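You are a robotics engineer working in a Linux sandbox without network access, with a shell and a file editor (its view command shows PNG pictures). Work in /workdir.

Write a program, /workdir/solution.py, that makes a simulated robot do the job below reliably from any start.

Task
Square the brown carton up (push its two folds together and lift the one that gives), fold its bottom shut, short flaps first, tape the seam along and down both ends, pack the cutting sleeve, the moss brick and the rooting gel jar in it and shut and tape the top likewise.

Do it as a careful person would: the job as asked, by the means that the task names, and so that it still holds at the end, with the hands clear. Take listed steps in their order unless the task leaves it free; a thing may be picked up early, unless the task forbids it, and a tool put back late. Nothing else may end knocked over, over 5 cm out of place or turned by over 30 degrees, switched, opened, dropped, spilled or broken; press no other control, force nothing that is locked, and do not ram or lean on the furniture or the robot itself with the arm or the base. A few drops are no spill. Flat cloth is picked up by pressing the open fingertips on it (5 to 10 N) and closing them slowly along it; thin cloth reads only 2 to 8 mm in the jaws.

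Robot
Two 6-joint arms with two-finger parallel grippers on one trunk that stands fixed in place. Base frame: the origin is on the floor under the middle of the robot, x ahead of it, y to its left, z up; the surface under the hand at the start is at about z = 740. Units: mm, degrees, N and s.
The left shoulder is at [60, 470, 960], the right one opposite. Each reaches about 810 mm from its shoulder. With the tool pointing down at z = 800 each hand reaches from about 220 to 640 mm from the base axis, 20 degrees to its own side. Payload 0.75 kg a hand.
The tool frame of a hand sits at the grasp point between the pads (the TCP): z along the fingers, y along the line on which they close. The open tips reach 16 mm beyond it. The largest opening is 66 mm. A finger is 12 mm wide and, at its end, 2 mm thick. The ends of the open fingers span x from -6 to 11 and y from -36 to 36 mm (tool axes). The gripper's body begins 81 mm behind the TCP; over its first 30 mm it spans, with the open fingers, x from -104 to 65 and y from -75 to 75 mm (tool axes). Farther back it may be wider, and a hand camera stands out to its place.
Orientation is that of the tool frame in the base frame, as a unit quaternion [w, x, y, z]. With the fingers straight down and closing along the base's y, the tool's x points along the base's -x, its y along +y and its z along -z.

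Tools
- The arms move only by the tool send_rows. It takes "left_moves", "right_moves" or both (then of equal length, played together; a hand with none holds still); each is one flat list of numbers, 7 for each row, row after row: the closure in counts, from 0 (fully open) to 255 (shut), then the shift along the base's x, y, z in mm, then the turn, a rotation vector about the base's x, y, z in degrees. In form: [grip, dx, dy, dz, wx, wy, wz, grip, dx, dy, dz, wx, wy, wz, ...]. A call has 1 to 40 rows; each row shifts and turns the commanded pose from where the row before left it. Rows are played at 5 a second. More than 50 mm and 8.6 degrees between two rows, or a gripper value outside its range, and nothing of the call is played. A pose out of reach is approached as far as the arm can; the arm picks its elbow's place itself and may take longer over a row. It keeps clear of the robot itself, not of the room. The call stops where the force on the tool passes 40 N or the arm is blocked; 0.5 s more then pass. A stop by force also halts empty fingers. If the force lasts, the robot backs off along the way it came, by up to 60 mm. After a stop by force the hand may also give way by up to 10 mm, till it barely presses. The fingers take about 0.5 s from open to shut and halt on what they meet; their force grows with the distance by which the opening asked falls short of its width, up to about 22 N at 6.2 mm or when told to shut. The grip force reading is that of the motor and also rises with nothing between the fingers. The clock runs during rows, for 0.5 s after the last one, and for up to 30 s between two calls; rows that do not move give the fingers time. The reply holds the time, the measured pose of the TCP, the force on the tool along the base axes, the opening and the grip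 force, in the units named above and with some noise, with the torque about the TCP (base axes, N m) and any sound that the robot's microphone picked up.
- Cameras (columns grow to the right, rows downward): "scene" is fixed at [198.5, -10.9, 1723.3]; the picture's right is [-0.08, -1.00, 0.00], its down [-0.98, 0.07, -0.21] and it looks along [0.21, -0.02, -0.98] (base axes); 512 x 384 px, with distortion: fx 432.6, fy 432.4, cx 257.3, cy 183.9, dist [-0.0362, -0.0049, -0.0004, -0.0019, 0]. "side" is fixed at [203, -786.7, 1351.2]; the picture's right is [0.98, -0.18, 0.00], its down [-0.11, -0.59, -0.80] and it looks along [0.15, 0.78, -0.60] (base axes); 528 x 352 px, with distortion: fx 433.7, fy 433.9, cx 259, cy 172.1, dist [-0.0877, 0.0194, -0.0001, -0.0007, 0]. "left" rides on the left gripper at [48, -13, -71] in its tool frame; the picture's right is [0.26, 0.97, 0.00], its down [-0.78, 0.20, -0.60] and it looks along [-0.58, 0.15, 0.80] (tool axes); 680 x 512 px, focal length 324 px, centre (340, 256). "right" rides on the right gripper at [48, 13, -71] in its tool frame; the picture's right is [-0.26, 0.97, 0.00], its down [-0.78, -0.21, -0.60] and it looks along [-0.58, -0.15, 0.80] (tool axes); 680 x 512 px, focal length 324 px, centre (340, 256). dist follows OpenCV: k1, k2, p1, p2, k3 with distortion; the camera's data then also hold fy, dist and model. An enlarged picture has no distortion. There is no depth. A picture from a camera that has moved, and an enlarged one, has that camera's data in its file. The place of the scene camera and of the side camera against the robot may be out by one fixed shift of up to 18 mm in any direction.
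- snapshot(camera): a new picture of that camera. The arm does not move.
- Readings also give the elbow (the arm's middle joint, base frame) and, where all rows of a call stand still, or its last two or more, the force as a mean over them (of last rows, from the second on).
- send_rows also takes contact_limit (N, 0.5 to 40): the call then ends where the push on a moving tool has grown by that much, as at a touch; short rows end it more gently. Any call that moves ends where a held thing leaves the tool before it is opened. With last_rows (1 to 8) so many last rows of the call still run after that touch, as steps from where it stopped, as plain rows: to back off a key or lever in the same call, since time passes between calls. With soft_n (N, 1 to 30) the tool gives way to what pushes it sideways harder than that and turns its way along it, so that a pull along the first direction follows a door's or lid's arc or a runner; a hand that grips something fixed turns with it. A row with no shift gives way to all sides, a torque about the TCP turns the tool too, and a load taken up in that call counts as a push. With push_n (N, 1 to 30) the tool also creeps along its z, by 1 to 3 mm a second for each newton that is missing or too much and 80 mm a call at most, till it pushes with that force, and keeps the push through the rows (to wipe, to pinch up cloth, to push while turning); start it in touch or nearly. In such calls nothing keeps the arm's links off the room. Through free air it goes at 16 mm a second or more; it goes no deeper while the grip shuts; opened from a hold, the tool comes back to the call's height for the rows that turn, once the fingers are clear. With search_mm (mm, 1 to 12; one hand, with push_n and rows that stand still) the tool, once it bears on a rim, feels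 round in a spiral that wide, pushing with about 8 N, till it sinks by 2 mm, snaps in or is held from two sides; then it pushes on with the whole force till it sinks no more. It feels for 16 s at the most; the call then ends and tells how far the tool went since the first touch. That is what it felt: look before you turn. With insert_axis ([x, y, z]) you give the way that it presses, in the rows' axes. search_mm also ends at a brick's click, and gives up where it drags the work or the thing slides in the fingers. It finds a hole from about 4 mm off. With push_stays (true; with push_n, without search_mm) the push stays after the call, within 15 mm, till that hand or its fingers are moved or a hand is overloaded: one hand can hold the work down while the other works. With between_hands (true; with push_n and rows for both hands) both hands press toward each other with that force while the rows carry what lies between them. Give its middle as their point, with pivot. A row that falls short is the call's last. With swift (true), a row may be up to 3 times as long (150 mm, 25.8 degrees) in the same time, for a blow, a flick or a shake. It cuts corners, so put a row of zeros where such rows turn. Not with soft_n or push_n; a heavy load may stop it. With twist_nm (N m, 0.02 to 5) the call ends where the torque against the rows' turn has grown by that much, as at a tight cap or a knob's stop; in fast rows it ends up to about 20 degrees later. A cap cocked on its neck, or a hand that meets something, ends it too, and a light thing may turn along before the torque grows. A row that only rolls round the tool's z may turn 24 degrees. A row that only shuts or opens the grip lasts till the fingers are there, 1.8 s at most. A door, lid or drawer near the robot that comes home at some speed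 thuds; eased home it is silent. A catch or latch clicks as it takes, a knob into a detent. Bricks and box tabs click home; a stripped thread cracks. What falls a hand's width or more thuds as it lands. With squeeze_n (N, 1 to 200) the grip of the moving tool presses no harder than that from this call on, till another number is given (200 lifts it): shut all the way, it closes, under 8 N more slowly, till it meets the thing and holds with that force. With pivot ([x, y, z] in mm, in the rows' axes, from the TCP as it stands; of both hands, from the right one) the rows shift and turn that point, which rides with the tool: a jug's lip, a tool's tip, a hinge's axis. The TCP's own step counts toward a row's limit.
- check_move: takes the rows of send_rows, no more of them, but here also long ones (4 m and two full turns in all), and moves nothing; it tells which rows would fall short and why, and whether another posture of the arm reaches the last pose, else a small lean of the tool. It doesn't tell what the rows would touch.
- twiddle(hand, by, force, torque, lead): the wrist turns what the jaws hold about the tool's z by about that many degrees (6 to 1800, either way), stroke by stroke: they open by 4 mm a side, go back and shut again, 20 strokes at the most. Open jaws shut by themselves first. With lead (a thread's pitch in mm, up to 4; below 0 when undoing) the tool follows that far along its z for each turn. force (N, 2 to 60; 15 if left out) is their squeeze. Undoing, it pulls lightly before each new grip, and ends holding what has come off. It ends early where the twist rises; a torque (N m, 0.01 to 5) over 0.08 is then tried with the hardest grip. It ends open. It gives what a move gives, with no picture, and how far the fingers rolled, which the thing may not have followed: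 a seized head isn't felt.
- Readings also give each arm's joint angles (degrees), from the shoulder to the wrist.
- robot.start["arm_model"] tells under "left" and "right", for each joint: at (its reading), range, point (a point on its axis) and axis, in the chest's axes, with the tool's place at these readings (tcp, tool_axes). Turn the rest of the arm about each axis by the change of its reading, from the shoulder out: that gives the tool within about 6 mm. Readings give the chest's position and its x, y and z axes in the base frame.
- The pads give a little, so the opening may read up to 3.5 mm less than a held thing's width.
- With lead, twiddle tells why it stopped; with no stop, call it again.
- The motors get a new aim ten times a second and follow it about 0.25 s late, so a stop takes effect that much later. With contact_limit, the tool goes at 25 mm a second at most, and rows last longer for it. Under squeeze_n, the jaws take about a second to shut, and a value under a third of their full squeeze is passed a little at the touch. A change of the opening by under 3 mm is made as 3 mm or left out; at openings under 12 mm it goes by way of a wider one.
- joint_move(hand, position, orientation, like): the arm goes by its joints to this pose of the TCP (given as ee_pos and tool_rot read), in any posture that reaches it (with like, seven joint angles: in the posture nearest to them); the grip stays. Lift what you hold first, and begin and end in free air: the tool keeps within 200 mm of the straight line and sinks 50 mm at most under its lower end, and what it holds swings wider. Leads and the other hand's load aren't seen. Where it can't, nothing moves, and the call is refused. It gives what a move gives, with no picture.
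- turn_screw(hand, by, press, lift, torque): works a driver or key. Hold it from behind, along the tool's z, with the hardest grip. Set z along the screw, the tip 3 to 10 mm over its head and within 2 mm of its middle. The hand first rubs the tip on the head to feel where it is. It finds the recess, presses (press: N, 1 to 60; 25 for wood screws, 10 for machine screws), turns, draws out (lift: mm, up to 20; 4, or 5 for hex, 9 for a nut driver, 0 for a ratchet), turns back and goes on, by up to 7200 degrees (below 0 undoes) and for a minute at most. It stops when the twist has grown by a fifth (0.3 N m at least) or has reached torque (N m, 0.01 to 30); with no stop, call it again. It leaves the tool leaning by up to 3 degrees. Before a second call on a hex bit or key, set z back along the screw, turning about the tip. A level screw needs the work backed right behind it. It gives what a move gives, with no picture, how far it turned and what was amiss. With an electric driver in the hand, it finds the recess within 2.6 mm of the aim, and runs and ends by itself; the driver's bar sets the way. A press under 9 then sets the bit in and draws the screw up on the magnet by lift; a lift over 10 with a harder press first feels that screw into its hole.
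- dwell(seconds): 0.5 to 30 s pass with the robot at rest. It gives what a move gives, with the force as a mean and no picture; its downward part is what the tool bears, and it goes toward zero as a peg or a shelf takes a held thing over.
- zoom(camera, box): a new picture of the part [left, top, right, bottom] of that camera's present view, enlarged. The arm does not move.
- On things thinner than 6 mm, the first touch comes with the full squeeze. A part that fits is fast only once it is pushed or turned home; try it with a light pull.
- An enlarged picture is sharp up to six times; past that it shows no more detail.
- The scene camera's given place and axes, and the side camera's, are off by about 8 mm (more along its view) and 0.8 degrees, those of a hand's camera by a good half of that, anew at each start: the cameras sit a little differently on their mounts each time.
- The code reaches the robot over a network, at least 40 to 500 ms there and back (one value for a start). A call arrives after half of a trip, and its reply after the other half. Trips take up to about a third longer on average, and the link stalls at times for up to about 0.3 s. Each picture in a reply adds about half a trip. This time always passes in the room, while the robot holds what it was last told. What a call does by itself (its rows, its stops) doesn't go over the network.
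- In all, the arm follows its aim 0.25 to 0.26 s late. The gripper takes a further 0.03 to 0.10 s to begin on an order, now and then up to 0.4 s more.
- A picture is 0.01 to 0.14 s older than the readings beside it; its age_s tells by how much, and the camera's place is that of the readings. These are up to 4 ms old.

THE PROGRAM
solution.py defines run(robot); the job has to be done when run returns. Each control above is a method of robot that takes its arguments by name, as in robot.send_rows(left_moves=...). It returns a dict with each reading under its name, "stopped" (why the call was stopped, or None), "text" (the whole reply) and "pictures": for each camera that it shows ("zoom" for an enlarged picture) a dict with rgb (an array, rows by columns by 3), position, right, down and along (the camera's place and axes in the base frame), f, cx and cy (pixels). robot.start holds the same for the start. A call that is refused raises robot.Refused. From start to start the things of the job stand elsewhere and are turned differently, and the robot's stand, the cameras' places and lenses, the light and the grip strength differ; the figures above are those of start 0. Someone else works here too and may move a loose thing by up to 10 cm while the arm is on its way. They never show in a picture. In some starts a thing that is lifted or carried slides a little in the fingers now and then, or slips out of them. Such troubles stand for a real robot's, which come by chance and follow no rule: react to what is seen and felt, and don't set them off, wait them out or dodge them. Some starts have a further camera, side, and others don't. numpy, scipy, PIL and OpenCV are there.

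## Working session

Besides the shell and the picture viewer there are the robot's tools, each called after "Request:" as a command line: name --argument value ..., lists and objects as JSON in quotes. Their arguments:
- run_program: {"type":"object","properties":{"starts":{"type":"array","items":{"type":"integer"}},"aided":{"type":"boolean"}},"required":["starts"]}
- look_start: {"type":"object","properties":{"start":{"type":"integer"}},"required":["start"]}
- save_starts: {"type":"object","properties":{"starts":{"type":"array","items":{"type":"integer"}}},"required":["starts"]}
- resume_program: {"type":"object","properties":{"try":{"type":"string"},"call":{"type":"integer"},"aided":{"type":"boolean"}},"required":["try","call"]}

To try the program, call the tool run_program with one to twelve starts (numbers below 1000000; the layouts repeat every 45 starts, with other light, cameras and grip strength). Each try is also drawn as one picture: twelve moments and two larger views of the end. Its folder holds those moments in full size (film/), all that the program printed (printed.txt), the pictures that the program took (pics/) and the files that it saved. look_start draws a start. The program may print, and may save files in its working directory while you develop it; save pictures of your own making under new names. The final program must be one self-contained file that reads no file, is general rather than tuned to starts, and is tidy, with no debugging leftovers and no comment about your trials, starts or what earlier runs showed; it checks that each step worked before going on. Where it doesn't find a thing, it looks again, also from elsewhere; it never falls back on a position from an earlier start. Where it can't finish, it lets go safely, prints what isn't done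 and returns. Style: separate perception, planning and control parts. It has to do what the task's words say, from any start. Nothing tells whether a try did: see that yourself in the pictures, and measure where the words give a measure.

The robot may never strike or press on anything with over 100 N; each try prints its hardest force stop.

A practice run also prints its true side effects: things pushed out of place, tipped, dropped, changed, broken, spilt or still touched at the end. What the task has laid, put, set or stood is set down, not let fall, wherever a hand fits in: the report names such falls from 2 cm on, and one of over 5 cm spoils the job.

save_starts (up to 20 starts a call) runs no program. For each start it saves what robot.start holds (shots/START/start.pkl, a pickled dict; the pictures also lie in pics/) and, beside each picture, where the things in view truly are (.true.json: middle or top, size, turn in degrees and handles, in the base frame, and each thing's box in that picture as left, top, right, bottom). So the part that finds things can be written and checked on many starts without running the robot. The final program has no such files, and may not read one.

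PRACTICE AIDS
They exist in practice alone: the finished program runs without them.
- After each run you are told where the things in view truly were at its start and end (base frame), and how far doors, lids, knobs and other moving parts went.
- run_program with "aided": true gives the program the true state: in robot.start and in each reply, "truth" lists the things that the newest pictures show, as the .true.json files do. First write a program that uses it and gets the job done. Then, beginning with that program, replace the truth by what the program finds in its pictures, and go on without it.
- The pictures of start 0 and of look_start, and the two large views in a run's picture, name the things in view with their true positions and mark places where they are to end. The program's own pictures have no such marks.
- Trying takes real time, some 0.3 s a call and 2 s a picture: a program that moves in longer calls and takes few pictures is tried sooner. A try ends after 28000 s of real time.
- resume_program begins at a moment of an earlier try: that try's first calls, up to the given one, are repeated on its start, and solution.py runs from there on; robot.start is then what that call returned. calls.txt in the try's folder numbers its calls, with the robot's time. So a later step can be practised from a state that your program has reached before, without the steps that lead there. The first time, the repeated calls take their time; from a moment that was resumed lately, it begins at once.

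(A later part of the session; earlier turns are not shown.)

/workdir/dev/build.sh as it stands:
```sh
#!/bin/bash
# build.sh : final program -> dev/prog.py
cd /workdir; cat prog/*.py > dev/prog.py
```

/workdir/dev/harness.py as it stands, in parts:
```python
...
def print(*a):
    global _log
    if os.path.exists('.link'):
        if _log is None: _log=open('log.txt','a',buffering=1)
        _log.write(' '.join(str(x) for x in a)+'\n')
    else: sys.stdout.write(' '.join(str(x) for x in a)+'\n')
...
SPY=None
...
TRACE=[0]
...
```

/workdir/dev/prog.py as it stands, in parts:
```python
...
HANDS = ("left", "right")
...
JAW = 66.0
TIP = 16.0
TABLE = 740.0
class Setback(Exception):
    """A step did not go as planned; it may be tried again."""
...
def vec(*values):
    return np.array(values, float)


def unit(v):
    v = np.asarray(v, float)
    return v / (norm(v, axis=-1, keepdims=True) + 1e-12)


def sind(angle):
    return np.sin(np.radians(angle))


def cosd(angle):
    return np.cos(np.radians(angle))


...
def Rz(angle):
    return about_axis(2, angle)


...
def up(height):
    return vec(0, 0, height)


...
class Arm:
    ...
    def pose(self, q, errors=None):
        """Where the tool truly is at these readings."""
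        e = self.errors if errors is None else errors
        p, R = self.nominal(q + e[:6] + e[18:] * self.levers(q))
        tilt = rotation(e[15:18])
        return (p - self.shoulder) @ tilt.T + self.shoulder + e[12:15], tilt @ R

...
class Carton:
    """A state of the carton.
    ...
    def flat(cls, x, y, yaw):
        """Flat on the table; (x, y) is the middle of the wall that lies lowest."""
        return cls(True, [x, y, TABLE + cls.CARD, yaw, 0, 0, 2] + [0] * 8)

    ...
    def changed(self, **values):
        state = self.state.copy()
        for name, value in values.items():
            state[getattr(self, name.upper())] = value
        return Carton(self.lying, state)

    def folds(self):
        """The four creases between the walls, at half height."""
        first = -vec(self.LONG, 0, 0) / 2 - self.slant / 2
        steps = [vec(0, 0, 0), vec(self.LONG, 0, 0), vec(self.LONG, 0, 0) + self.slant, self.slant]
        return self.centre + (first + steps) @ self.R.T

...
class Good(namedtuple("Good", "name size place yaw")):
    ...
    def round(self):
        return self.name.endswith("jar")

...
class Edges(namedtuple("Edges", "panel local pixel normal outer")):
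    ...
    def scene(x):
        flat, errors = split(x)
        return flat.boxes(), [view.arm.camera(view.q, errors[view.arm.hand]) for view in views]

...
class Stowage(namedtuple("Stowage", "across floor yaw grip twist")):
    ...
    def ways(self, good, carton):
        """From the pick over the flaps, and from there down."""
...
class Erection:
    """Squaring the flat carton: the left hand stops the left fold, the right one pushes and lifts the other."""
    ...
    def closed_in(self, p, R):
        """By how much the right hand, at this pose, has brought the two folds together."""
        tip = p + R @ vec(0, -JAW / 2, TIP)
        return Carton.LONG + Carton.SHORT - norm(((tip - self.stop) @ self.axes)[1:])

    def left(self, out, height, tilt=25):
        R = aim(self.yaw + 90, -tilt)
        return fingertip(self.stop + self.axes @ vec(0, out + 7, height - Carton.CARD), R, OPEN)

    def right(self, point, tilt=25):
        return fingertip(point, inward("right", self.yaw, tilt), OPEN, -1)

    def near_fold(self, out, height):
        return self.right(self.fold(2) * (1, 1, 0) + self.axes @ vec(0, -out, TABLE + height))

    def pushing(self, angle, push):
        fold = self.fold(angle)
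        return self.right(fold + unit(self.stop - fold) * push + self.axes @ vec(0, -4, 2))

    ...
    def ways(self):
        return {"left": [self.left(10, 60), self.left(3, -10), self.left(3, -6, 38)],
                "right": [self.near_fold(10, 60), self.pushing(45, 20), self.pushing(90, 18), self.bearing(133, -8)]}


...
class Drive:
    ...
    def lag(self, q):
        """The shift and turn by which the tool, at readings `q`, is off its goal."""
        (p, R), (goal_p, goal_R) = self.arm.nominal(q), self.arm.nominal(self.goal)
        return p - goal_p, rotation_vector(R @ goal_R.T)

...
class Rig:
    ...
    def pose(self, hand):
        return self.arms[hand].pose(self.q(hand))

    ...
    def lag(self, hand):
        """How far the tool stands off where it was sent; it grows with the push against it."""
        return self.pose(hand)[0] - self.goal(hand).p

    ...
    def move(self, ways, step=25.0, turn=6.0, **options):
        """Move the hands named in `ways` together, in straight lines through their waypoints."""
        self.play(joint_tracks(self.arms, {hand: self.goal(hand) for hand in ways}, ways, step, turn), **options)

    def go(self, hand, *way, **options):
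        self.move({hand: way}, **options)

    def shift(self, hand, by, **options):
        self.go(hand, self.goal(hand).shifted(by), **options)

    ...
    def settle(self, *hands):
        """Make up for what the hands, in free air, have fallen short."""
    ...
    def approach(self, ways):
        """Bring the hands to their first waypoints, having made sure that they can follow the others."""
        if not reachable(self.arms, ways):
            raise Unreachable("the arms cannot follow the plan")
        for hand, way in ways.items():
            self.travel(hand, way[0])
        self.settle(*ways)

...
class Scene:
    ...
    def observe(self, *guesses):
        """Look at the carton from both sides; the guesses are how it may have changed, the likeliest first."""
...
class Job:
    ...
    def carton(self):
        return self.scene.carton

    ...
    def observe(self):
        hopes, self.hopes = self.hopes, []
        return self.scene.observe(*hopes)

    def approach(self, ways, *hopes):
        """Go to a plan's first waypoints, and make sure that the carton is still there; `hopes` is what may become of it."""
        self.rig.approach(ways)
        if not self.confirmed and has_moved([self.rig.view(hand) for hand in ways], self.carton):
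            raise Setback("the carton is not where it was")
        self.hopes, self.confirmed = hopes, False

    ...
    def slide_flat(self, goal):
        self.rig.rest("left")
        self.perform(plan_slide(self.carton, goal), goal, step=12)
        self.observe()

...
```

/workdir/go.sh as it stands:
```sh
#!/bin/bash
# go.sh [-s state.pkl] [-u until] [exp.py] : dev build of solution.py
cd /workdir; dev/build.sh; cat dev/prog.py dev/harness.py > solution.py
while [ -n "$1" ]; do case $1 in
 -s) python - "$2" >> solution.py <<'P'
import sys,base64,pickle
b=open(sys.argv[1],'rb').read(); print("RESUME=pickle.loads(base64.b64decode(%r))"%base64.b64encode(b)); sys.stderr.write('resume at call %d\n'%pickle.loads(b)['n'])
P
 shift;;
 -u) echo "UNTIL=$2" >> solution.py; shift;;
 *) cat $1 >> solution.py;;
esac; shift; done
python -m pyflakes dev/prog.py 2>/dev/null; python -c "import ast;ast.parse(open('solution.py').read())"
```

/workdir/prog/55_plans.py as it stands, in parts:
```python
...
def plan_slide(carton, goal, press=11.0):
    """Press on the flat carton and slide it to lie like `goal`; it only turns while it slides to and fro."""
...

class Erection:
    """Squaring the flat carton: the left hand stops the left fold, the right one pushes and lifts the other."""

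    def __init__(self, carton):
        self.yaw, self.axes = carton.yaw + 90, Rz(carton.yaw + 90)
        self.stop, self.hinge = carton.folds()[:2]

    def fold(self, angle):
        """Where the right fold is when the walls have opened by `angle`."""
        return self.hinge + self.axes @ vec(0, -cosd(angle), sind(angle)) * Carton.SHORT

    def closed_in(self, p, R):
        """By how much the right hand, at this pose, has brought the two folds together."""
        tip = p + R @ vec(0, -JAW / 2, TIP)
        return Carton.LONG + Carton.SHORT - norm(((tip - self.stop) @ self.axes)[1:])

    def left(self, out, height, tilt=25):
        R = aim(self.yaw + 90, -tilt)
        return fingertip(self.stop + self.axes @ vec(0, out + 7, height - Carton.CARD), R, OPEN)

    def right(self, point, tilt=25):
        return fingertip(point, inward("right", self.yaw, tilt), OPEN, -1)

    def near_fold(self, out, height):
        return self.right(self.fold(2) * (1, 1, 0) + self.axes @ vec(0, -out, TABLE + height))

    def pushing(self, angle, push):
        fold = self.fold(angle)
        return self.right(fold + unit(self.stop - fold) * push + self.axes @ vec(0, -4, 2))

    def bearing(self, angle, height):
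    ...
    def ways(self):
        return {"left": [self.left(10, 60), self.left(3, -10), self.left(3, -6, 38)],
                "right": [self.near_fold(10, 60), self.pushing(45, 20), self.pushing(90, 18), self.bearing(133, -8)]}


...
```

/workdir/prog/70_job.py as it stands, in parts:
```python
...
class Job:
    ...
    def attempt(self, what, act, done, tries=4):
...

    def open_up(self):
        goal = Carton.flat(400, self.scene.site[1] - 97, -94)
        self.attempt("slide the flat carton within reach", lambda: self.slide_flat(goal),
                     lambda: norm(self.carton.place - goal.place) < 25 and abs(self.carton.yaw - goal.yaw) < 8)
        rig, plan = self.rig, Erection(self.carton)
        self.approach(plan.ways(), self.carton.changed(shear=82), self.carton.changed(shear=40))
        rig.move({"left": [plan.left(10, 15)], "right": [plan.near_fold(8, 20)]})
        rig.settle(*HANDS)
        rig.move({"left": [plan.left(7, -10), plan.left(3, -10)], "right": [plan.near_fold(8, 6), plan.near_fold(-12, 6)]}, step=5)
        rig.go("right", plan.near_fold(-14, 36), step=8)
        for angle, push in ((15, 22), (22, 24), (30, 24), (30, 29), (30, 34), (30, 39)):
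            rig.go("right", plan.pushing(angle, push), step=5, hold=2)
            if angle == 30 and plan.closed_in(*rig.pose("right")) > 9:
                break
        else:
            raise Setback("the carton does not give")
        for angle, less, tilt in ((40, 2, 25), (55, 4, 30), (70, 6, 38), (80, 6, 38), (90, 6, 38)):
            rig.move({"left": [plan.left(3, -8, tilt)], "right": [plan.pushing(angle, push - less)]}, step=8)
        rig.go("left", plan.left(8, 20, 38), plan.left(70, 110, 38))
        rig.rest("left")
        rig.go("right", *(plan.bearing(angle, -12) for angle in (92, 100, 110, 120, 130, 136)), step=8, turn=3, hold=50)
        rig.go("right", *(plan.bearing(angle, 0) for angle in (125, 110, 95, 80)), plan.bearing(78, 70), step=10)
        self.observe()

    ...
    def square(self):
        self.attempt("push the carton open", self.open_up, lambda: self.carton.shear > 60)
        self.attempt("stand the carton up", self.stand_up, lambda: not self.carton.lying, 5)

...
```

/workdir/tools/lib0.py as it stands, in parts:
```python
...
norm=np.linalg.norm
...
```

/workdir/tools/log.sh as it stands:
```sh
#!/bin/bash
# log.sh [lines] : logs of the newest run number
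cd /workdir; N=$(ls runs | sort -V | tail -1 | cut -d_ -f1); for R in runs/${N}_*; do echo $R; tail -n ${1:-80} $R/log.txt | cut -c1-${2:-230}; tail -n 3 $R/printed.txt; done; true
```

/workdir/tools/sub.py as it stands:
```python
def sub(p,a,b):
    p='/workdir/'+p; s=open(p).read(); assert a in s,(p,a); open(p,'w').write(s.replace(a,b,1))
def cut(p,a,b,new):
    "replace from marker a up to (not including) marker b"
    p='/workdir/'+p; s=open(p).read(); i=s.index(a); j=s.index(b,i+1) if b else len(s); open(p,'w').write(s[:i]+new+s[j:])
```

Request:
resume_program --try "081_start21" --call 190 --aided true

```text
start 21: the program ran to its end; ended at 392 s after 28 calls; force stops 1, the hardest at 40 N; side effects: swap carton right is still touched; swap carton left is still touched; picture: runs/082_start21/film.png
truly, at the start (base frame, mm): brown carton middle [373.0, -171.0, 742.0], turned -61.0 degrees; cutting sleeve middle [512.0, 83.0, 759.0], turned -121.0 degrees; brown carton inside top [335.0, -193.0, 818.0], turned -61.0 degrees; moss brick middle [402.0, 82.0, 756.0], turned -91.0 degrees; rooting gel jar middle [319.0, 129.0, 760.0], turned -123.0 degrees; brown carton front bottom flap middle [296.0, -214.0, 742.0], turned to 0.0 degrees (shut 90.0, open 0.0); brown carton back bottom flap middle [369.0, -345.0, 751.0], turned to 0.0 degrees (shut 90.0, open 0.0); brown carton left bottom flap middle [282.0, -182.0, 748.0], turned to 0.0 degrees (shut 90.0, open 0.0); brown carton back wall middle [447.0, -302.0, 751.0], turned to 178.0 degrees (shut 90.0, open 0.0); brown carton left wall middle [356.0, -140.0, 748.0], turned to 2.0 degrees (shut 90.0, open 0.0); brown carton right bottom flap middle [390.0, -374.0, 744.0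], turned to -0.0 degrees (shut 90.0, open 0.0); brown carton right wall middle [464.0, -332.0, 744.0], turned to 2.0 degrees (shut 90.0, open 0.0); brown carton front top flap middle [451.0, -127.0, 742.0], turned to 0.0 degrees (shut 90.0, open 0.0); brown carton left top flap middle [430.0, -99.0, 748.0], turned to 0.0 degrees (shut 90.0, open 0.0); brown carton back top flap middle [524.0, -258.0, 751.0], turned to 0.0 degrees (shut 90.0, open 0.0); brown carton right top flap middle [538.0, -291.0, 744.0], turned to -0.0 degrees (shut 90.0, open 0.0)
truly, at the end (base frame, mm): brown carton middle [415.0, -111.0, 761.0], turned -92.0 degrees; cutting sleeve middle [560.0, 268.0, 759.0], turned -89.0 degrees; brown carton inside top [371.0, -97.0, 837.0], turned -92.0 degrees; moss brick middle [470.0, 251.0, 756.0], turned 0.0 degrees; rooting gel jar middle [387.0, 247.0, 760.0], turned -61.0 degrees; brown carton right wall middle [407.0, -293.0, 795.0], turned to 2.0 degrees (shut 90.0, open 0.0); brown carton left wall middle [416.0, -76.0, 762.0], turned to 2.0 degrees (shut 90.0, open 0.0); brown carton back wall middle [409.0, -257.0, 795.0], turned to 178.0 degrees (shut 90.0, open 0.0); brown carton right bottom flap middle [322.0, -289.0, 795.0], turned to 0.0 degrees (shut 90.0, open 0.0); brown carton right top flap middle [492.0, -297.0, 794.0], turned to -0.0 degrees (shut 90.0, open 0.0); brown carton left bottom flap middle [331.0, -72.0, 762.0], turned to 0.0 degrees (shut 90.0, open 0.0); brown carton left top flap middle [501.0, -79.0, 761.0], turned to 0.0 degrees (shut 90.0, open 0.0); brown carton back bottom flap middle [320.0, -254.0, 796.0], turned to 0.0 degrees (shut 90.0, open 0.0); brown carton back top flap middle [497.0, -261.0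, 795.0], turned to 0.0 degrees (shut 90.0, open 0.0); brown carton front bottom flap middle [326.0, -107.0, 762.0], turned to 0.1 degrees (shut 90.0, open 0.0); brown carton front top flap middle [503.0, -115.0, 761.0], turned to 0.0 degrees (shut 90.0, open 0.0)
truly, parts that move: brown carton front bottom flap turns from 90 (shut) to 0 (open) degrees: 0 at the start, 0 to 0.1 on the way, 0.1 at the end; brown carton back bottom flap turns from 90 (shut) to 0 (open) degrees: 0 at the start, 0 to 0 on the way, 0 at the end; brown carton left bottom flap turns from 90 (shut) to 0 (open) degrees: 0 at the start, 0 to 0 on the way, 0 at the end; brown carton back wall turns from 90 (shut) to 0 (open) degrees: 178 at the start, 178 to 178 on the way, 178 at the end; brown carton left wall turns from 90 (shut) to 0 (open) degrees: 2 at the start, 2 to 2 on the way, 2 at the end; brown carton right bottom flap turns from 90 (shut) to 0 (open) degrees: -0 at the start, -0 to -0 on the way, 0 at the end; brown carton right wall turns from 90 (shut) to 0 (open) degrees: 2 at the start, 2 to 2 on the way, 2 at the end; brown carton front top flap turns from 90 (shut) to 0 (open) degrees: 0 at the start, 0 to 0 on the way, 0 at the end
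```

```bash
cd /workdir && tools/log.sh 40
```

```text
runs/082_start21
[190] > open_up
[192] l p[411  13 815] lag[ 3 -3  6] F[ 1 -1  2] w66  | [ 403 -120  742] y-93 t0 s2
[194] r p[ 388 -367  828] lag[-3 -2 -2] F[-6 -1  2] w66  | [ 403 -120  742] y-93 t0 s2
[196] l p[411  13 815] lag[ 0 -1  1] F[ 2 -3  2] w66 r p[ 388 -367  828] lag[ 1 -1 -1] F[ 0 -1 -1] w66  | [ 403 -120  742] y-93 t0 s2
[200] l p[411  13 770] lag[0 1 2] F[ 2 -1  3] w66 r p[ 388 -365  788] lag[1 0 1] F[0 0 3] w66  | [ 403 -120  742] y-93 t0 s2
[202] l p[411  13 770] lag[0 0 0] F[-1  1  3] w66 r p[ 388 -365  788] lag[0 0 0] F[1 0 2] w66  | [ 403 -120  742] y-93 t0 s2
[204] l p[410   6 745] lag[ 3  2 10] F[-9 16 16] w66 r p[ 389 -345  774] lag[ 1 -6 -1] F[-6 -8  5] w66  | [ 411 -116  743] y-94 t0 s2
[206] r p[ 389 -343  804] lag[ 1 -8 -3] F[ 0 -7 -6] w66  | [ 410 -116  751] y-94 t4 s2
[208] r p[ 390 -334  811] lag[  3 -16  -4] F[ -1 -16  -4] w66  | [ 411 -116  752] y-94 t5 s2
[210] r p[ 390 -327  827] lag[  4 -21  -4] F[ -1 -23  -5] w66  | [ 411 -115  757] y-93 t7 s2
[212] r p[ 391 -318  844] lag[  7 -27  -5] F[  0 -28  -1] w66  | [ 413 -115  762] y-93 t10 s2
[214] r p[ 391 -313  843] lag[  9 -31  -4] F[ -7 -34   7] w66  | [ 413 -114  762] y-93 t10 s2
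[216] r p[ 391 -308  842] lag[ 10 -36  -5] F[ -8 -36   7] w66  | [ 414 -114  761] y-93 t10 s2
[217] STOPPED stopped in row 3 (right hand): the force on the tool passed its limit at 40 N (the readings are from after the stop); the commanded pose is now the measured one
## FAILED
 in a if isinstance(x,(str,int,float))]); return f(self,*a,**k)
  File "solution.py", line 2033, in open_up
    rig.go("right", plan.pushing(angle, push), step=5, hold=2)
  File "solution.py", line 1664, in go
    self.move({hand: way}, **options)
  File "solution.py", line 1661, in move
    self.play(joint_tracks(self.arms, {hand: self.goal(hand) for hand in ways}, ways, step, turn), **options)
  File "solution.py", line 2297, in g
    r=f(*a,**k)
  File "solution.py", line 1655, in play
    raise Stopped(reason)
<run_path>.Stopped: stopped in row 3 (right hand): the force on the tool passed its limit at 40 N (the readings are from after the stop); the commanded pose is now the measured one
[218] error | TRUE carton[415, -111, 761] y-92 t10 sleeve[560, 268, 759] y-89 t0 brick[470, 251, 756] y0 t0 jar[387, 247, 760] y-61 t0
```

```bash
cd /workdir && cat > exp/x1.py <<'E'
def experiment(job):
    rig=job.rig; plan=Erection(job.carton); job.approach(plan.ways())
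    rig.move({"left": [plan.left(10, 15)], "right": [plan.near_fold(8, 20)]}); rig.settle(*HANDS)
    def lay(angle,push,tilt=25,rt=25):
        fold=plan.fold(angle); 
        rig.move({"left":[plan.left(3,-10,tilt)],"right":[plan.right(fold + unit(plan.stop - fold) * push + plan.axes @ vec(0, -4, 2),rt)]},step=5,turn=2,hold=2)
        s=SPY.fresh.get('left wall',SPY.fresh.get('right wall',{'now':0}))['now']; print('   ',angle,push,tilt,rt); return s>4
    TRACE[0]=2
    rig.move({"left": [plan.left(7, -10), plan.left(3, -10)], "right": [plan.near_fold(8, 6), plan.near_fold(-12, 6)]}, step=5)
    rig.go("right", plan.near_fold(-14, 36), step=8)
    for a in [(15,22),(22,24),(22,24,29),(22,24,33),(22,24,38),(22,24,20),(22,24,15),(22,24,10),(30,24,10),(30,24,25),(38,24,25),(46,24,25)]:
        if lay(*a): break
E
./go.sh -s runs/081_start21/st_c190.pkl exp/x1.py
```

```text
resume at call 190
```

Request:
resume_program --try "081_start21" --call 190 --aided true

```text
start 21: the program ran to its end; ended at 385 s after 15 calls; force stops 0; side effects: swap carton is still touched; swap carton right is still touched; swap carton back is still touched; swap carton left is still touched; picture: runs/083_start21/film.png
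truly, at the start (base frame, mm): brown carton middle [373.0, -171.0, 742.0], turned -61.0 degrees; cutting sleeve middle [512.0, 83.0, 759.0], turned -121.0 degrees; brown carton inside top [335.0, -193.0, 818.0], turned -61.0 degrees; moss brick middle [402.0, 82.0, 756.0], turned -91.0 degrees; rooting gel jar middle [319.0, 129.0, 760.0], turned -123.0 degrees; brown carton front bottom flap middle [296.0, -214.0, 742.0], turned to 0.0 degrees (shut 90.0, open 0.0); brown carton back bottom flap middle [369.0, -345.0, 751.0], turned to 0.0 degrees (shut 90.0, open 0.0); brown carton left bottom flap middle [282.0, -182.0, 748.0], turned to 0.0 degrees (shut 90.0, open 0.0); brown carton back wall middle [447.0, -302.0, 751.0], turned to 178.0 degrees (shut 90.0, open 0.0); brown carton left wall middle [356.0, -140.0, 748.0], turned to 2.0 degrees (shut 90.0, open 0.0); brown carton right bottom flap middle [390.0, -374.0, 744.0], turned to -0.0 degrees (shut 90.0, open 0.0); brown carton right wall middle [464.0, -332.0, 744.0], turned to 2.0 degrees (shut 90.0, open 0.0); brown carton front top flap middle [451.0, -127.0, 742.0], turned to 0.0 degrees (shut 90.0, open 0.0); brown carton left top flap middle [430.0, -99.0, 748.0], turned to 0.0 degrees (shut 90.0, open 0.0); brown carton back top flap middle [524.0, -258.0, 751.0], turned to 0.0 degrees (shut 90.0, open 0.0); brown carton right top flap middle [538.0, -291.0, 744.0], turned to -0.0 degrees (shut 90.0, open 0.0)
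truly, at the end (base frame, mm): brown carton middle [404.0, -113.0, 742.0], turned -93.0 degrees; cutting sleeve middle [560.0, 268.0, 759.0], turned -89.0 degrees; brown carton inside top [360.0, -111.0, 819.0], turned -93.0 degrees; moss brick middle [470.0, 251.0, 756.0], turned 0.0 degrees; rooting gel jar middle [387.0, 247.0, 760.0], turned -61.0 degrees; brown carton right wall middle [394.0, -297.0, 760.0], turned to 14.2 degrees (shut 90.0, open 0.0); brown carton left wall middle [407.0, -76.0, 765.0], turned to 14.2 degrees (shut 90.0, open 0.0); brown carton back wall middle [396.0, -259.0, 782.0], turned to 165.8 degrees (shut 90.0, open 0.0); brown carton right top flap middle [478.0, -301.0, 760.0], turned to -0.0 degrees (shut 90.0, open 0.0); brown carton right bottom flap middle [309.0, -291.0, 760.0], turned to 0.0 degrees (shut 90.0, open 0.0); brown carton left top flap middle [491.0, -81.0, 765.0], turned to 0.0 degrees (shut 90.0, open 0.0); brown carton left bottom flap middle [322.0, -71.0, 765.0], turned to 0.0 degrees (shut 90.0, open 0.0); brown carton back top flap middle [484.0, -264.0, 782.0], turned to 0.0 degrees (shut 90.0, open 0.0); brown carton back bottom flap middle [307.0, -254.0, 782.0], turned to 0.0 degrees (shut 90.0, open 0.0); brown carton front top flap middle [493.0, -119.0, 743.0], turned to 0.1 degrees (shut 90.0, open 0.0); brown carton front bottom flap middle [316.0, -108.0, 742.0], turned to 0.1 degrees (shut 90.0, open 0.0)
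truly, parts that move: brown carton front bottom flap turns from 90 (shut) to 0 (open) degrees: 0 at the start, 0 to 0.1 on the way, 0.1 at the end; brown carton back bottom flap turns from 90 (shut) to 0 (open) degrees: 0 at the start, 0 to 0 on the way, 0 at the end; brown carton left bottom flap turns from 90 (shut) to 0 (open) degrees: 0 at the start, 0 to 0 on the way, 0 at the end; brown carton back wall turns from 90 (shut) to 0 (open) degrees: 178 at the start, 165.8 to 178 on the way, 165.8 at the end; brown carton left wall turns from 90 (shut) to 0 (open) degrees: 2 at the start, 2 to 14.2 on the way, 14.2 at the end; brown carton right bottom flap turns from 90 (shut) to 0 (open) degrees: -0 at the start, -0 to -0 on the way, 0 at the end; brown carton right wall turns from 90 (shut) to 0 (open) degrees: 2 at the start, 2 to 14.2 on the way, 14.2 at the end; brown carton front top flap turns from 90 (shut) to 0 (open) degrees: 0 at the start, 0 to 0.1 on the way, 0.1 at the end
```

```bash
cd /workdir && tools/log.sh 40
```

```text
runs/083_start21
[201] l p[410   6 745] lag[ 3  2 10] F[-8 14 13] w66 r p[ 389 -345  774] lag[ 2 -6  2] F[-6 -7  4] w66  | [ 404 -115  743] y-94 t0 s2
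[203] r p[ 389 -343  804] lag[ 2 -7 -2] F[ 0 -6 -6] w66  | [ 405 -116  750] y-94 t4 s2
[205] l p[410   6 745] lag[ 4  1 10] F[-8 15 14] w66 r p[ 390 -334  811] lag[  4 -13  -2] F[ -1 -13  -5] w66  | [ 405 -115  742] y-93 t0 s14
    15 22 25 25
```

```bash
cd /workdir && cat > exp/x1.py <<'E'
def experiment(job):
    TRACE[0]=2
    rig=job.rig; plan=Erection(job.carton); job.approach(plan.ways())
    rig.move({"left": [plan.left(10, 15)], "right": [plan.near_fold(8, 20)]}); rig.settle(*HANDS)
    def S(): return SPY.fresh.get('left wall',SPY.fresh.get('right wall',{'now':0}))['now']>4
    def lay(angle,push,tilt=25,rt=25):
        fold=plan.fold(angle); 
        rig.move({"left":[plan.left(3,-10,tilt)],"right":[plan.right(fold + unit(plan.stop - fold) * push + plan.axes @ vec(0, -4, 2),rt)]},step=5,turn=2,hold=2)
        print('   ',angle,push,tilt,rt); return S()
    rig.move({"left": [plan.left(7, -10), plan.left(3, -10)], "right": [plan.near_fold(8, 6), plan.near_fold(-12, 6)]}, step=5)
    rig.go("right", plan.near_fold(-14, 36), step=8)
    for angle, push in ((15, 22), (22, 24)): rig.go("right", plan.pushing(angle, push), step=5, hold=2)
    if S(): return
    for a in [(22,24,29),(22,24,33),(22,24,38),(22,24,20),(22,24,15),(22,24,10),(30,24,10),(30,24,25),(38,24,25),(46,24,25)]:
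        if lay(*a): break
E
./go.sh -s runs/081_start21/st_c190.pkl exp/x1.py
```

```text
resume at call 190
```

Request:
resume_program --try "081_start21" --call 190 --aided true

```text
start 21: the program ran to its end; ended at 407 s after 44 calls; force stops 0; side effects: swap carton left is still touched; swap carton right is still touched; picture: runs/084_start21/film.png
truly, at the start (base frame, mm): brown carton middle [373.0, -171.0, 742.0], turned -61.0 degrees; cutting sleeve middle [512.0, 83.0, 759.0], turned -121.0 degrees; brown carton inside top [335.0, -193.0, 818.0], turned -61.0 degrees; moss brick middle [402.0, 82.0, 756.0], turned -91.0 degrees; rooting gel jar middle [319.0, 129.0, 760.0], turned -123.0 degrees; brown carton front bottom flap middle [296.0, -214.0, 742.0], turned to 0.0 degrees (shut 90.0, open 0.0); brown carton back bottom flap middle [369.0, -345.0, 751.0], turned to 0.0 degrees (shut 90.0, open 0.0); brown carton left bottom flap middle [282.0, -182.0, 748.0], turned to 0.0 degrees (shut 90.0, open 0.0); brown carton back wall middle [447.0, -302.0, 751.0], turned to 178.0 degrees (shut 90.0, open 0.0); brown carton left wall middle [356.0, -140.0, 748.0], turned to 2.0 degrees (shut 90.0, open 0.0); brown carton right bottom flap middle [390.0, -374.0, 744.0], turned to -0.0 degrees (shut 90.0, open 0.0); brown carton right wall middle [464.0, -332.0, 744.0], turned to 2.0 degrees (shut 90.0, open 0.0); brown carton front top flap middle [451.0, -127.0, 742.0], turned to 0.0 degrees (shut 90.0, open 0.0); brown carton left top flap middle [430.0, -99.0, 748.0], turned to 0.0 degrees (shut 90.0, open 0.0); brown carton back top flap middle [524.0, -258.0, 751.0], turned to 0.0 degrees (shut 90.0, open 0.0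); brown carton right top flap middle [538.0, -291.0, 744.0], turned to -0.0 degrees (shut 90.0, open 0.0)
truly, at the end (base frame, mm): brown carton middle [406.0, -105.0, 785.0], turned -92.0 degrees; cutting sleeve middle [560.0, 268.0, 759.0], turned -89.0 degrees; brown carton inside top [362.0, -73.0, 856.0], turned -92.0 degrees; moss brick middle [470.0, 251.0, 756.0], turned 0.0 degrees; rooting gel jar middle [387.0, 247.0, 760.0], turned -61.0 degrees; brown carton right wall middle [401.0, -274.0, 861.0], turned to 2.1 degrees (shut 90.0, open 0.0); brown carton back wall middle [402.0, -238.0, 853.0], turned to 177.9 degrees (shut 90.0, open 0.0); brown carton right bottom flap middle [316.0, -271.0, 861.0], turned to 0.0 degrees (shut 90.0, open 0.0); brown carton left wall middle [407.0, -70.0, 777.0], turned to 2.1 degrees (shut 90.0, open 0.0); brown carton right top flap middle [485.0, -276.0, 861.0], turned to 0.0 degrees (shut 90.0, open 0.0); brown carton back bottom flap middle [313.0, -236.0, 853.0], turned to 0.0 degrees (shut 90.0, open 0.0); brown carton back top flap middle [490.0, -241.0, 853.0], turned to 0.0 degrees (shut 90.0, open 0.0); brown carton left top flap middle [492.0, -72.0, 778.0], turned to -0.8 degrees (shut 90.0, open 0.0); brown carton left bottom flap middle [322.0, -67.0, 777.0], turned to 0.0 degrees (shut 90.0, open 0.0); brown carton front top flap middle [495.0, -107.0, 786.0], turned to 1.1 degrees (shut 90.0, open 0.0); brown carton front bottom flap middle [317.0, -102.0, 785.0], turned to 0.1 degrees (shut 90.0, open 0.0)
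truly, parts that move: brown carton front bottom flap turns from 90 (shut) to 0 (open) degrees: 0 at the start, 0 to 0.1 on the way, 0.1 at the end; brown carton back bottom flap turns from 90 (shut) to 0 (open) degrees: 0 at the start, 0 to 0 on the way, 0 at the end; brown carton left bottom flap turns from 90 (shut) to 0 (open) degrees: 0 at the start, 0 to 0 on the way, 0 at the end; brown carton back wall turns from 90 (shut) to 0 (open) degrees: 178 at the start, 177.9 to 178 on the way, 177.9 at the end; brown carton left wall turns from 90 (shut) to 0 (open) degrees: 2 at the start, 2 to 2.1 on the way, 2.1 at the end; brown carton right bottom flap turns from 90 (shut) to 0 (open) degrees: -0 at the start, -0 to -0 on the way, 0 at the end; brown carton right wall turns from 90 (shut) to 0 (open) degrees: 2 at the start, 2 to 2.1 on the way, 2.1 at the end; brown carton front top flap turns from 90 (shut) to 0 (open) degrees: 0 at the start, 0 to 1.1 on the way, 1.1 at the end
```

```bash
cd /workdir && tools/log.sh 40
```

```text
runs/084_start21
[192] l p[411  13 815] lag[ 2 -3  5] F[ 2 -2  2] w66  | [ 403 -120  742] y-93 t0 s2
[194] r p[ 388 -367  828] lag[-2 -2 -1] F[-6 -1  2] w66  | [ 403 -120  742] y-93 t0 s2
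[196] l p[411  13 815] lag[ 1 -1  2] F[ 3 -2  3] w66 r p[ 388 -367  828] lag[0 0 0] F[-5  0  2] w66  | [ 403 -120  742] y-93 t0 s2
[198] l p[411  13 815] lag[-1  1 -2] F[-4  4  2] w66  | [ 403 -120  742] y-93 t0 s2
[200] l p[411  13 815] lag[-1  2 -2] F[-2  2  0] w66  | [ 403 -120  742] y-93 t0 s2
[204] l p[411  13 770] lag[2 0 3] F[ 3 -3  3] w66 r p[ 388 -365  788] lag[ 0 -1  1] F[1 0 3] w66  | [ 403 -120  742] y-93 t0 s2
[206] l p[411  13 770] lag[1 0 0] F[0 0 2] w66 r p[ 388 -365  788] lag[ 0  0 -1] F[ 2 -1  4] w66  | [ 403 -120  742] y-93 t0 s2
[208] l p[410   6 745] lag[ 5  1 10] F[-7 16 15] w66 r p[ 389 -345  774] lag[ 1 -6 -3] F[ -5 -10   4] w66  | [ 408 -116  742] y-93 t0 s2
[210] r p[ 389 -343  804] lag[ 1 -7 -3] F[ -1 -10  -5] w66  | [ 406 -116  751] y-93 t4 s2
[212] r p[ 390 -334  811] lag[  4 -15  -5] F[ -1 -19  -4] w66  | [ 407 -116  752] y-93 t5 s2
[214] r p[ 390 -327  827] lag[  5 -21  -5] F[ -2 -23  -4] w66  | [ 408 -115  757] y-92 t7 s2
[216] l p[410   7 744] lag[6 2 9] F[4 4 8] w66 r p[ 390 -327  827] lag[  6 -20  -4] F[  0 -22  -3] w66  | [ 408 -114  758] y-92 t7 s2
    22 24 29 25
[218] l p[410   8 744] lag[13  6 10] F[8 7 7] w66 r p[ 390 -327  827] lag[  4 -15  -4] F[ -1 -16  -3] w66  | [ 413 -109  759] y-94 t8 s2
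    22 24 33 25
[220] l p[410   9 743] lag[14  6 11] F[ 7 10  9] w66 r p[ 390 -327  827] lag[  4 -14  -3] F[  1 -16  -3] w66  | [ 414 -109  760] y-94 t8 s2
    22 24 38 25
[222] l p[410   4 745] lag[16  8 11] F[-11  25  18] w66 r p[ 390 -327  827] lag[  4 -13  -3] F[  0 -15  -4] w66  | [ 409 -108  758] y-93 t8 s2
    22 24 20 25
[224] l p[410   3 746] lag[16  9 11] F[-12  27  17] w66 r p[ 390 -327  827] lag[  5 -13  -2] F[  1 -16  -2] w66  | [ 409 -108  758] y-93 t8 s2
    22 24 15 25
[226] l p[410   2 746] lag[16  9 12] F[-10  24  15] w66 r p[ 390 -327  827] lag[  5 -13  -2] F[  1 -14  -2] w66  | [ 410 -108  758] y-93 t8 s2
    22 24 10 25
[228] l p[410   2 746] lag[16  9 12] F[-8 24 16] w66 r p[ 391 -318  844] lag[  4 -19  -5] F[ -2 -21  -2] w66  | [ 410 -107  763] y-93 t11 s2
    30 24 10 25
[230] l p[410   6 745] lag[17  9 10] F[9 4 5] w66 r p[ 391 -318  844] lag[  5 -18  -4] F[ -1 -20  -2] w66  | [ 410 -106  763] y-93 t11 s2
    30 24 25 25
[232] l p[410   6 745] lag[17 10 11] F[8 8 6] w66 r p[ 391 -306  860] lag[  7 -25  -4] F[ -2 -27   0] w66  | [ 411 -105  768] y-93 t13 s2
    38 24 25 25
[234] l p[410   6 745] lag[11  5 10] F[5 2 2] w66 r p[ 392 -293  875] lag[ 1 -3  0] F[-1 -2 -4] w66  | [ 407 -106  785] y-92 t23 s2
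    46 24 25 25
```

```bash
cd /workdir && cat > exp/x1.py <<'E'
def experiment(job):
    rig=job.rig
    for h in (8.5,5,10.5,7,12,9.5,6):
        if norm(job.carton.place[:2]-(400,-112))>25: job.slide_flat(Carton.flat(400,-112,-94))
        plan=Erection(job.carton); job.approach(plan.ways())
        rig.move({"left": [plan.left(10, 15)], "right": [plan.near_fold(8, 20)]}); rig.settle(*HANDS)
        rig.move({"left": [plan.left(7, -10), plan.left(3, -10)], "right": [plan.near_fold(12, h), plan.near_fold(6, h)]}, step=5)
        rig.settle("right")
        def tipz(): p,R=rig.pose("right"); return round((p + R @ vec(0, -JAW / 2, TIP))[2]-TABLE,1)
        z0=tipz(); rig.go("right",plan.near_fold(-12,h),step=3); z1=tipz()
        TRACE[0]=2
        rig.go("right", plan.near_fold(-14, 30+h), step=8)
        for angle, push in ((15, 22), (30, 24)): rig.go("right", plan.pushing(angle, push), step=5, hold=2)
        TRACE[0]=0
        print('h',h,z0,z1,'closed',round(plan.closed_in(*rig.pose("right")),1),rig.lag("left"))
        rig.go("right", plan.pushing(15, 18),plan.near_fold(-10,h+4),plan.near_fold(15,h+4),plan.near_fold(15,60), step=5)
        rig.go("left",plan.left(10,5),plan.left(12,60)); job.observe()
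E
./go.sh -s runs/081_start21/st_c190.pkl exp/x1.py
```

```text
resume at call 190
```

Request:
resume_program --try "081_start21" --call 190 --aided true

```text
start 21: the program ran to its end; ended at 650 s after 185 calls; force stops 0; side effects: none; picture: runs/085_start21/film.png
truly, at the start (base frame, mm): brown carton middle [373.0, -171.0, 742.0], turned -61.0 degrees; cutting sleeve middle [512.0, 83.0, 759.0], turned -121.0 degrees; brown carton inside top [335.0, -193.0, 818.0], turned -61.0 degrees; moss brick middle [402.0, 82.0, 756.0], turned -91.0 degrees; rooting gel jar middle [319.0, 129.0, 760.0], turned -123.0 degrees; brown carton front bottom flap middle [296.0, -214.0, 742.0], turned to 0.0 degrees (shut 90.0, open 0.0); brown carton back bottom flap middle [369.0, -345.0, 751.0], turned to 0.0 degrees (shut 90.0, open 0.0); brown carton left bottom flap middle [282.0, -182.0, 748.0], turned to 0.0 degrees (shut 90.0, open 0.0); brown carton back wall middle [447.0, -302.0, 751.0], turned to 178.0 degrees (shut 90.0, open 0.0); brown carton left wall middle [356.0, -140.0, 748.0], turned to 2.0 degrees (shut 90.0, open 0.0); brown carton right bottom flap middle [390.0, -374.0, 744.0], turned to -0.0 degrees (shut 90.0, open 0.0); brown carton right wall middle [464.0, -332.0, 744.0], turned to 2.0 degrees (shut 90.0, open 0.0); brown carton front top flap middle [451.0, -127.0, 742.0], turned to 0.0 degrees (shut 90.0, open 0.0); brown carton left top flap middle [430.0, -99.0, 748.0], turned to 0.0 degrees (shut 90.0, open 0.0); brown carton back top flap middle [524.0, -258.0, 751.0], turned to 0.0 degrees (shut 90.0, open 0.0); brown carton right top flap middle [538.0, -291.0, 744.0], turned to -0.0 degrees (shut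 90.0, open 0.0)
truly, at the end (base frame, mm): brown carton middle [413.0, -119.0, 742.0], turned -94.0 degrees; cutting sleeve middle [560.0, 268.0, 759.0], turned -89.0 degrees; brown carton inside top [369.0, -116.0, 818.0], turned -94.0 degrees; moss brick middle [470.0, 251.0, 756.0], turned 0.0 degrees; rooting gel jar middle [387.0, 247.0, 760.0], turned -61.0 degrees; brown carton back bottom flap middle [314.0, -259.0, 777.0], turned to 0.0 degrees (shut 90.0, open 0.0); brown carton right bottom flap middle [315.0, -296.0, 758.0], turned to -0.0 degrees (shut 90.0, open 0.0); brown carton back wall middle [403.0, -265.0, 777.0], turned to 167.8 degrees (shut 90.0, open 0.0); brown carton right wall middle [400.0, -303.0, 758.0], turned to 12.2 degrees (shut 90.0, open 0.0); brown carton left bottom flap middle [331.0, -76.0, 761.0], turned to 0.0 degrees (shut 90.0, open 0.0); brown carton left wall middle [416.0, -82.0, 761.0], turned to 12.2 degrees (shut 90.0, open 0.0); brown carton back top flap middle [491.0, -272.0, 777.0], turned to 0.0 degrees (shut 90.0, open 0.0); brown carton front bottom flap middle [324.0, -113.0, 742.0], turned to 0.1 degrees (shut 90.0, open 0.0); red tape gun middle [373.0, -556.0, 769.0], turned 26.0 degrees; brown carton right top flap middle [485.0, -308.0, 758.0], turned to 0.0 degrees (shut 90.0, open 0.0); brown carton left top flap middle [500.0, -88.0, 761.0], turned to 0.0 degrees (shut 90.0, open 0.0)
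truly, parts that move: brown carton front bottom flap turns from 90 (shut) to 0 (open) degrees: 0 at the start, 0 to 0.1 on the way, 0.1 at the end; brown carton back bottom flap turns from 90 (shut) to 0 (open) degrees: 0 at the start, 0 to 0 on the way, 0 at the end; brown carton left bottom flap turns from 90 (shut) to 0 (open) degrees: 0 at the start, 0 to 0 on the way, 0 at the end; brown carton back wall turns from 90 (shut) to 0 (open) degrees: 178 at the start, 145.8 to 178 on the way, 167.8 at the end; brown carton left wall turns from 90 (shut) to 0 (open) degrees: 2 at the start, 2 to 34.2 on the way, 12.2 at the end; brown carton right bottom flap turns from 90 (shut) to 0 (open) degrees: -0 at the start, -0 to -0 on the way, -0 at the end; brown carton right wall turns from 90 (shut) to 0 (open) degrees: 2 at the start, 2 to 34.2 on the way, 12.2 at the end; brown carton front top flap turns from 90 (shut) to 0 (open) degrees: 0 at the start, 0 to 0.1 on the way, 0.1 at the end
```

```bash
cd /workdir && tools/log.sh 50
```

```text
runs/085_start21
[202] r p[ 389 -343  807] lag[ 1 -7 -3] F[ -1 -10  -6] w66  | [ 408 -117  748] y-93 t3 s5
[204] r p[ 390 -334  811] lag[  2 -13  -3] F[ -1 -15  -4] w66  | [ 408 -117  742] y-93 t0 s14
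[206] r p[ 391 -318  844] lag[  5 -17  -1] F[ -3 -19   2] w66  | [ 409 -117  742] y-93 t0 s29
h 8.5 9.0 8.4 closed 15.3 [6.5 0.5 9.1]
[213] EST 1 [ 403.4 -123.5  743.9  -93.5    4.2] [-0.1  0.   0.3  1.2] 0.94 sleeve[560, 268, 759] y-89 t0 brick[470, 251, 756] y0 t0 gun[373, -556, 769] y26 t0 jar[387, 247, 760] y-61 t0
[231] r p[ 390 -346  803] lag[ 0 -1 -2] F[-1 -2 -7] w66  | [ 407 -117  745] y-94 t2 s11
[233] r p[ 390 -337  811] lag[ 1 -6 -1] F[-1 -6 -5] w66  | [ 408 -116  742] y-94 t0 s19
[235] r p[ 391 -320  844] lag[ 1 -5  0] F[ 0 -6 -6] w66  | [ 408 -117  742] y-94 t0 s34
h 5 4.3 6.0 closed 26.8 [2.6 4.  9.3]
[242] EST 1 [ 404.9 -121.3  743.   -93.9   10.7] [-0.8  0.  -0.5  1. ] 0.96
[255] r p[ 390 -344  809] lag[-1  1 -3] F[ 0  0 -8] w66  | [ 406 -118  747] y-94 t3 s12
[257] r p[ 390 -335  810] lag[ 2 -3 -1] F[-3 -5 -2] w66  | [ 408 -117  742] y-93 t0 s21
[259] r p[ 392 -318  843] lag[ 1 -2 -1] F[-1 -4 -5] w66  | [ 408 -118  746] y-94 t2 s32
h 10.5 11.0 10.8 closed 30.3 [5.8 0.3 9.8]
[266] EST 1 [ 405.1 -121.8  743.   -93.8   11.3] [-1.4  0.   0.6  1. ] 0.95
[284] r p[ 390 -344  805] lag[-1  0 -2] F[ 0  0 -7] w66  | [ 407 -119  746] y-93 t2 s13
[286] r p[ 391 -335  810] lag[-1 -3 -3] F[ 0 -5 -6] w66  | [ 411 -117  742] y-94 t0 s20
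[288] r p[ 392 -319  843] lag[ 0 -4 -1] F[ 0 -5 -6] w66  | [ 411 -117  744] y-94 t1 s33
h 7 7.0 7.2 closed 28.2 [ 5.8  1.7 10.2]
[295] EST 1 [ 406.7 -121.7  743.7  -93.7   11.6] [-1.9  0.  -0.4  1. ] 0.94
[313] r p[ 392 -344  810] lag[-2 -1 -3] F[ 0 -1 -6] w66  | [ 407 -120  746] y-94 t2 s13
[315] r p[ 393 -335  811] lag[ 0 -4 -2] F[-4 -5  1] w66  | [ 410 -116  742] y-94 t0 s19
[317] r p[ 394 -319  844] lag[ 0 -4 -3] F[ 0 -5 -6] w66  | [ 410 -116  743] y-94 t0 s33
h 12 11.6 11.0 closed 28.0 [3.8 2.4 9.3]
[324] EST 1 [ 408.1 -121.   743.7  -93.9   11.9] [-1.3  0.  -1.4  0.9] 0.92
[337] r p[ 393 -343  808] lag[ 0  0 -1] F[-1  0 -6] w66  | [ 409 -119  747] y-94 t3 s13
[339] r p[ 394 -334  811] lag[ 1 -3 -1] F[-1 -5 -5] w66  | [ 413 -116  742] y-94 t0 s21
[341] r p[ 395 -318  844] lag[ 2 -2 -1] F[ 1 -5 -6] w66  | [ 413 -117  744] y-94 t1 s34
h 9.5 9.7 11.1 closed 29.5 [2.4 1.2 9.8]
[348] EST 1 [ 409.4 -122.   743.8  -94.1   12.4] [-2.   0.  -0.1  1.1] 0.93
[364] r p[ 394 -344  804] lag[ 0 -1 -1] F[ 0  0 -6] w66  | [ 411 -120  745] y-94 t2 s14
[366] r p[ 394 -335  811] lag[ 1 -3  0] F[ 0 -3 -6] w66  | [ 415 -118  742] y-94 t0 s21
[368] r p[ 395 -319  844] lag[ 1 -3  1] F[ 0 -5 -5] w66  | [ 416 -118  744] y-94 t1 s34
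h 6 5.1 7.9 closed 28.1 [2.4 1.  9.6]
[375] EST 1 [ 413.1 -121.5  744.1  -94.5   12.4] [-2.6  0.   0.5  1.3] 0.95
```

```bash
cd /workdir && PYTHONPATH=tools python - <<'E'
from sub import *
cut('prog/55_plans.py','class Erection:','    def left(self, out','''class Erection:
    """Squaring the flat carton: the left hand stops the left fold, the right one pushes and lifts the other.

    A fold only gives if it is pushed on its crease, so the right fingertip aims for that, or `raised` mm higher.
    """

    def __init__(self, carton, raised):
        carton = carton.changed(z=TABLE + Carton.CARD)
        self.yaw, self.axes = carton.yaw + 90, Rz(carton.yaw + 90)
        self.stop, self.hinge = carton.folds()[:2]
        self.crease = self.fold(carton.shear if carton.shear > 3.5 else 2) + up(raised)

    def fold(self, angle):
        """Where the right fold is when the walls have opened by `angle`."""
        return self.hinge + self.axes @ vec(0, -cosd(angle), sind(angle)) * Carton.SHORT

    def closed_in(self, left_lag, right_pose):
        """By how much the hands have brought the two folds together."""
        p, R = right_pose
        span = p + R @ vec(0, -JAW / 2, TIP) - self.stop - left_lag * (1, 1, 0)
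        return Carton.LONG + Carton.SHORT - norm((span @ self.axes)[1:])

''')
sub('prog/55_plans.py','''        return self.right(self.fold(2) * (1, 1, 0) + self.axes @ vec(0, -out, TABLE + height))''','''        return self.right(self.crease + self.axes @ vec(0, -out, height))''')
sub('prog/55_plans.py','self.near_fold(10, 60), self.pushing(45','self.near_fold(12, 52), self.pushing(45')
cut('prog/70_job.py','    def open_up(self):','        for angle, less, tilt','''    def open_up(self, raised):
        goal = Carton.flat(400, self.scene.site[1] - 97, -94)
        self.attempt("slide the flat carton within reach", lambda: self.slide_flat(goal),
                     lambda: norm(self.carton.place - goal.place) < 25 and abs(self.carton.yaw - goal.yaw) < 8)
        rig, plan = self.rig, Erection(self.carton, raised)
        self.approach(plan.ways(), self.carton.changed(shear=82), self.carton.changed(shear=40))
        rig.move({"left": [plan.left(10, 15)], "right": [plan.near_fold(12, 12)]})
        rig.settle(*HANDS)
        rig.move({"left": [plan.left(7, -10), plan.left(3, -10)], "right": [plan.near_fold(12, 0), plan.near_fold(6, 0)]}, step=5)
        rig.settle("right")
        rig.go("right", plan.near_fold(-12, 0), step=3)
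        rig.go("right", plan.near_fold(-14, 30), plan.pushing(15, 22), step=5, hold=2)
        for push in (24, 30):
            rig.go("right", plan.pushing(30, push), step=5, hold=2)
            if plan.closed_in(rig.lag("left"), rig.pose("right")) > 8:
                break
        else:
            rig.go("right", plan.pushing(15, 18), plan.near_fold(-8, 2), plan.near_fold(15, 2), step=5)
            raise Setback("the carton does not give")
''')
sub('prog/70_job.py','''        self.attempt("push the carton open", self.open_up, lambda: self.carton.shear > 60)''','''        raised = itertools.cycle((0, 2, -1.5))
        self.attempt("push the carton open", lambda: self.open_up(next(raised)), lambda: self.carton.shear > 60, 6)''')
E
cat > exp/x1.py <<'E'
def experiment(job):
    rig=job.rig; goal=Carton.flat(400,-112,-94); TRACE[0]=2
    for press in (5,7,9):
        way=plan_slide(job.carton,goal,press)['right']; job.approach({'right':way})
        for w in way[1:3]: rig.go('right',w,step=12)
        rig.shift('right',up(50)); TRACE[0]=0; job.observe(); TRACE[0]=2
        if norm(job.carton.place-goal.place)<25: goal=Carton.flat(310,-165,-94)
E
./go.sh -s runs/081_start10/st_01.pkl exp/x1.py
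```

```text
resume at call 152
```

Request:
resume_program --try "081_start10" --call 152 --aided true

```text
start 10: the program ran to its end; ended at 399 s after 54 calls; force stops 0; side effects: none; picture: runs/086_start10/film.png
truly, at the start (base frame, mm): brown carton middle [307.0, -167.0, 742.0], turned -98.0 degrees; cutting sleeve middle [451.0, 46.0, 759.0], turned -74.0 degrees; brown carton inside top [263.0, -161.0, 818.0], turned -98.0 degrees; moss brick middle [363.0, 46.0, 756.0], turned -81.0 degrees; rooting gel jar middle [279.0, 87.0, 760.0], turned -82.0 degrees; brown carton left wall middle [312.0, -133.0, 748.0], turned to 2.0 degrees (shut 90.0, open 0.0); brown carton back top flap middle [373.0, -329.0, 751.0], turned to 0.0 degrees (shut 90.0, open 0.0); brown carton left top flap middle [396.0, -145.0, 748.0], turned to 0.0 degrees (shut 90.0, open 0.0); red tape gun middle [312.0, -613.0, 769.0], turned -7.0 degrees; brown carton left bottom flap middle [228.0, -120.0, 748.0], turned to 0.0 degrees (shut 90.0, open 0.0); brown carton front top flap middle [395.0, -180.0, 742.0], turned to 0.0 degrees (shut 90.0, open 0.0); brown carton front bottom flap middle [219.0, -155.0, 742.0], turned to 0.0 degrees (shut 90.0, open 0.0); yellow t-shirt middle [758.0, -376.0, 772.0], its own corners (two of the hem, then the upper outer ends) [[679.0, -380.0, 741.0], [751.0, -372.0, 741.0], [807.0, -474.0, 741.0], [703.0, -299.0, 741.0]], the middle of its top edge [842.0, -398.0, 745.0], 20% lying open; brown carton back wall middle [285.0, -316.0, 751.0], turned to 178.0 degrees (shut 90.0, open 0.0); carton leaflet middle [690.0, 40.0, 873.0], turned -102.0 degrees; tea towel middle [756.0, -682.0, 763.0], its own corners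 [[766.0, -544.0, 741.0], [687.0, -689.0, 741.0], [828.0, -790.0, 741.0], [834.0, -650.0, 752.0]], 23% lying open
truly, at the end (base frame, mm): brown carton middle [322.0, -160.0, 742.0], turned -96.0 degrees; cutting sleeve middle [552.0, 249.0, 759.0], turned 0.0 degrees; brown carton inside top [278.0, -156.0, 818.0], turned -96.0 degrees; moss brick middle [416.0, 247.0, 756.0], turned 0.0 degrees; rooting gel jar middle [322.0, 249.0, 760.0], turned 38.0 degrees; brown carton right bottom flap middle [219.0, -336.0, 744.0], turned to -0.0 degrees (shut 90.0, open 0.0); brown carton back bottom flap middle [219.0, -300.0, 751.0], turned to 0.0 degrees (shut 90.0, open 0.0); brown carton left bottom flap middle [241.0, -117.0, 748.0], turned to 0.0 degrees (shut 90.0, open 0.0); brown carton back wall middle [307.0, -309.0, 751.0], turned to 178.0 degrees (shut 90.0, open 0.0); brown carton front bottom flap middle [234.0, -151.0, 742.0], turned to 0.0 degrees (shut 90.0, open 0.0); brown carton left wall middle [326.0, -125.0, 748.0], turned to 2.0 degrees (shut 90.0, open 0.0); brown carton back top flap middle [395.0, -318.0, 751.0], turned to 0.0 degrees (shut 90.0, open 0.0); red tape gun middle [312.0, -613.0, 769.0], turned -7.0 degrees; brown carton left top flap middle [410.0, -134.0, 748.0], turned to 0.0 degrees (shut 90.0, open 0.0); brown carton front top flap middle [411.0, -169.0, 742.0], turned to 0.0 degrees (shut 90.0, open 0.0)
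truly, parts that move: brown carton left wall turns from 90 (shut) to 0 (open) degrees: 2 at the start, 2 to 2 on the way, 2 at the end; brown carton back top flap turns from 90 (shut) to 0 (open) degrees: 0 at the start, 0 to 0 on the way, 0 at the end; brown carton left top flap turns from 90 (shut) to 0 (open) degrees: 0 at the start, 0 to 0 on the way, 0 at the end; brown carton left bottom flap turns from 90 (shut) to 0 (open) degrees: 0 at the start, 0 to 0 on the way, 0 at the end; brown carton front top flap turns from 90 (shut) to 0 (open) degrees: 0 at the start, 0 to 0 on the way, 0 at the end; brown carton front bottom flap turns from 90 (shut) to 0 (open) degrees: 0 at the start, 0 to 0 on the way, 0 at the end; brown carton back wall turns from 90 (shut) to 0 (open) degrees: 178 at the start, 178 to 178 on the way, 178 at the end; brown carton back bottom flap turns from 90 (shut) to 0 (open) degrees: 0 at the start, 0 to 0 on the way, 0 at the end
```

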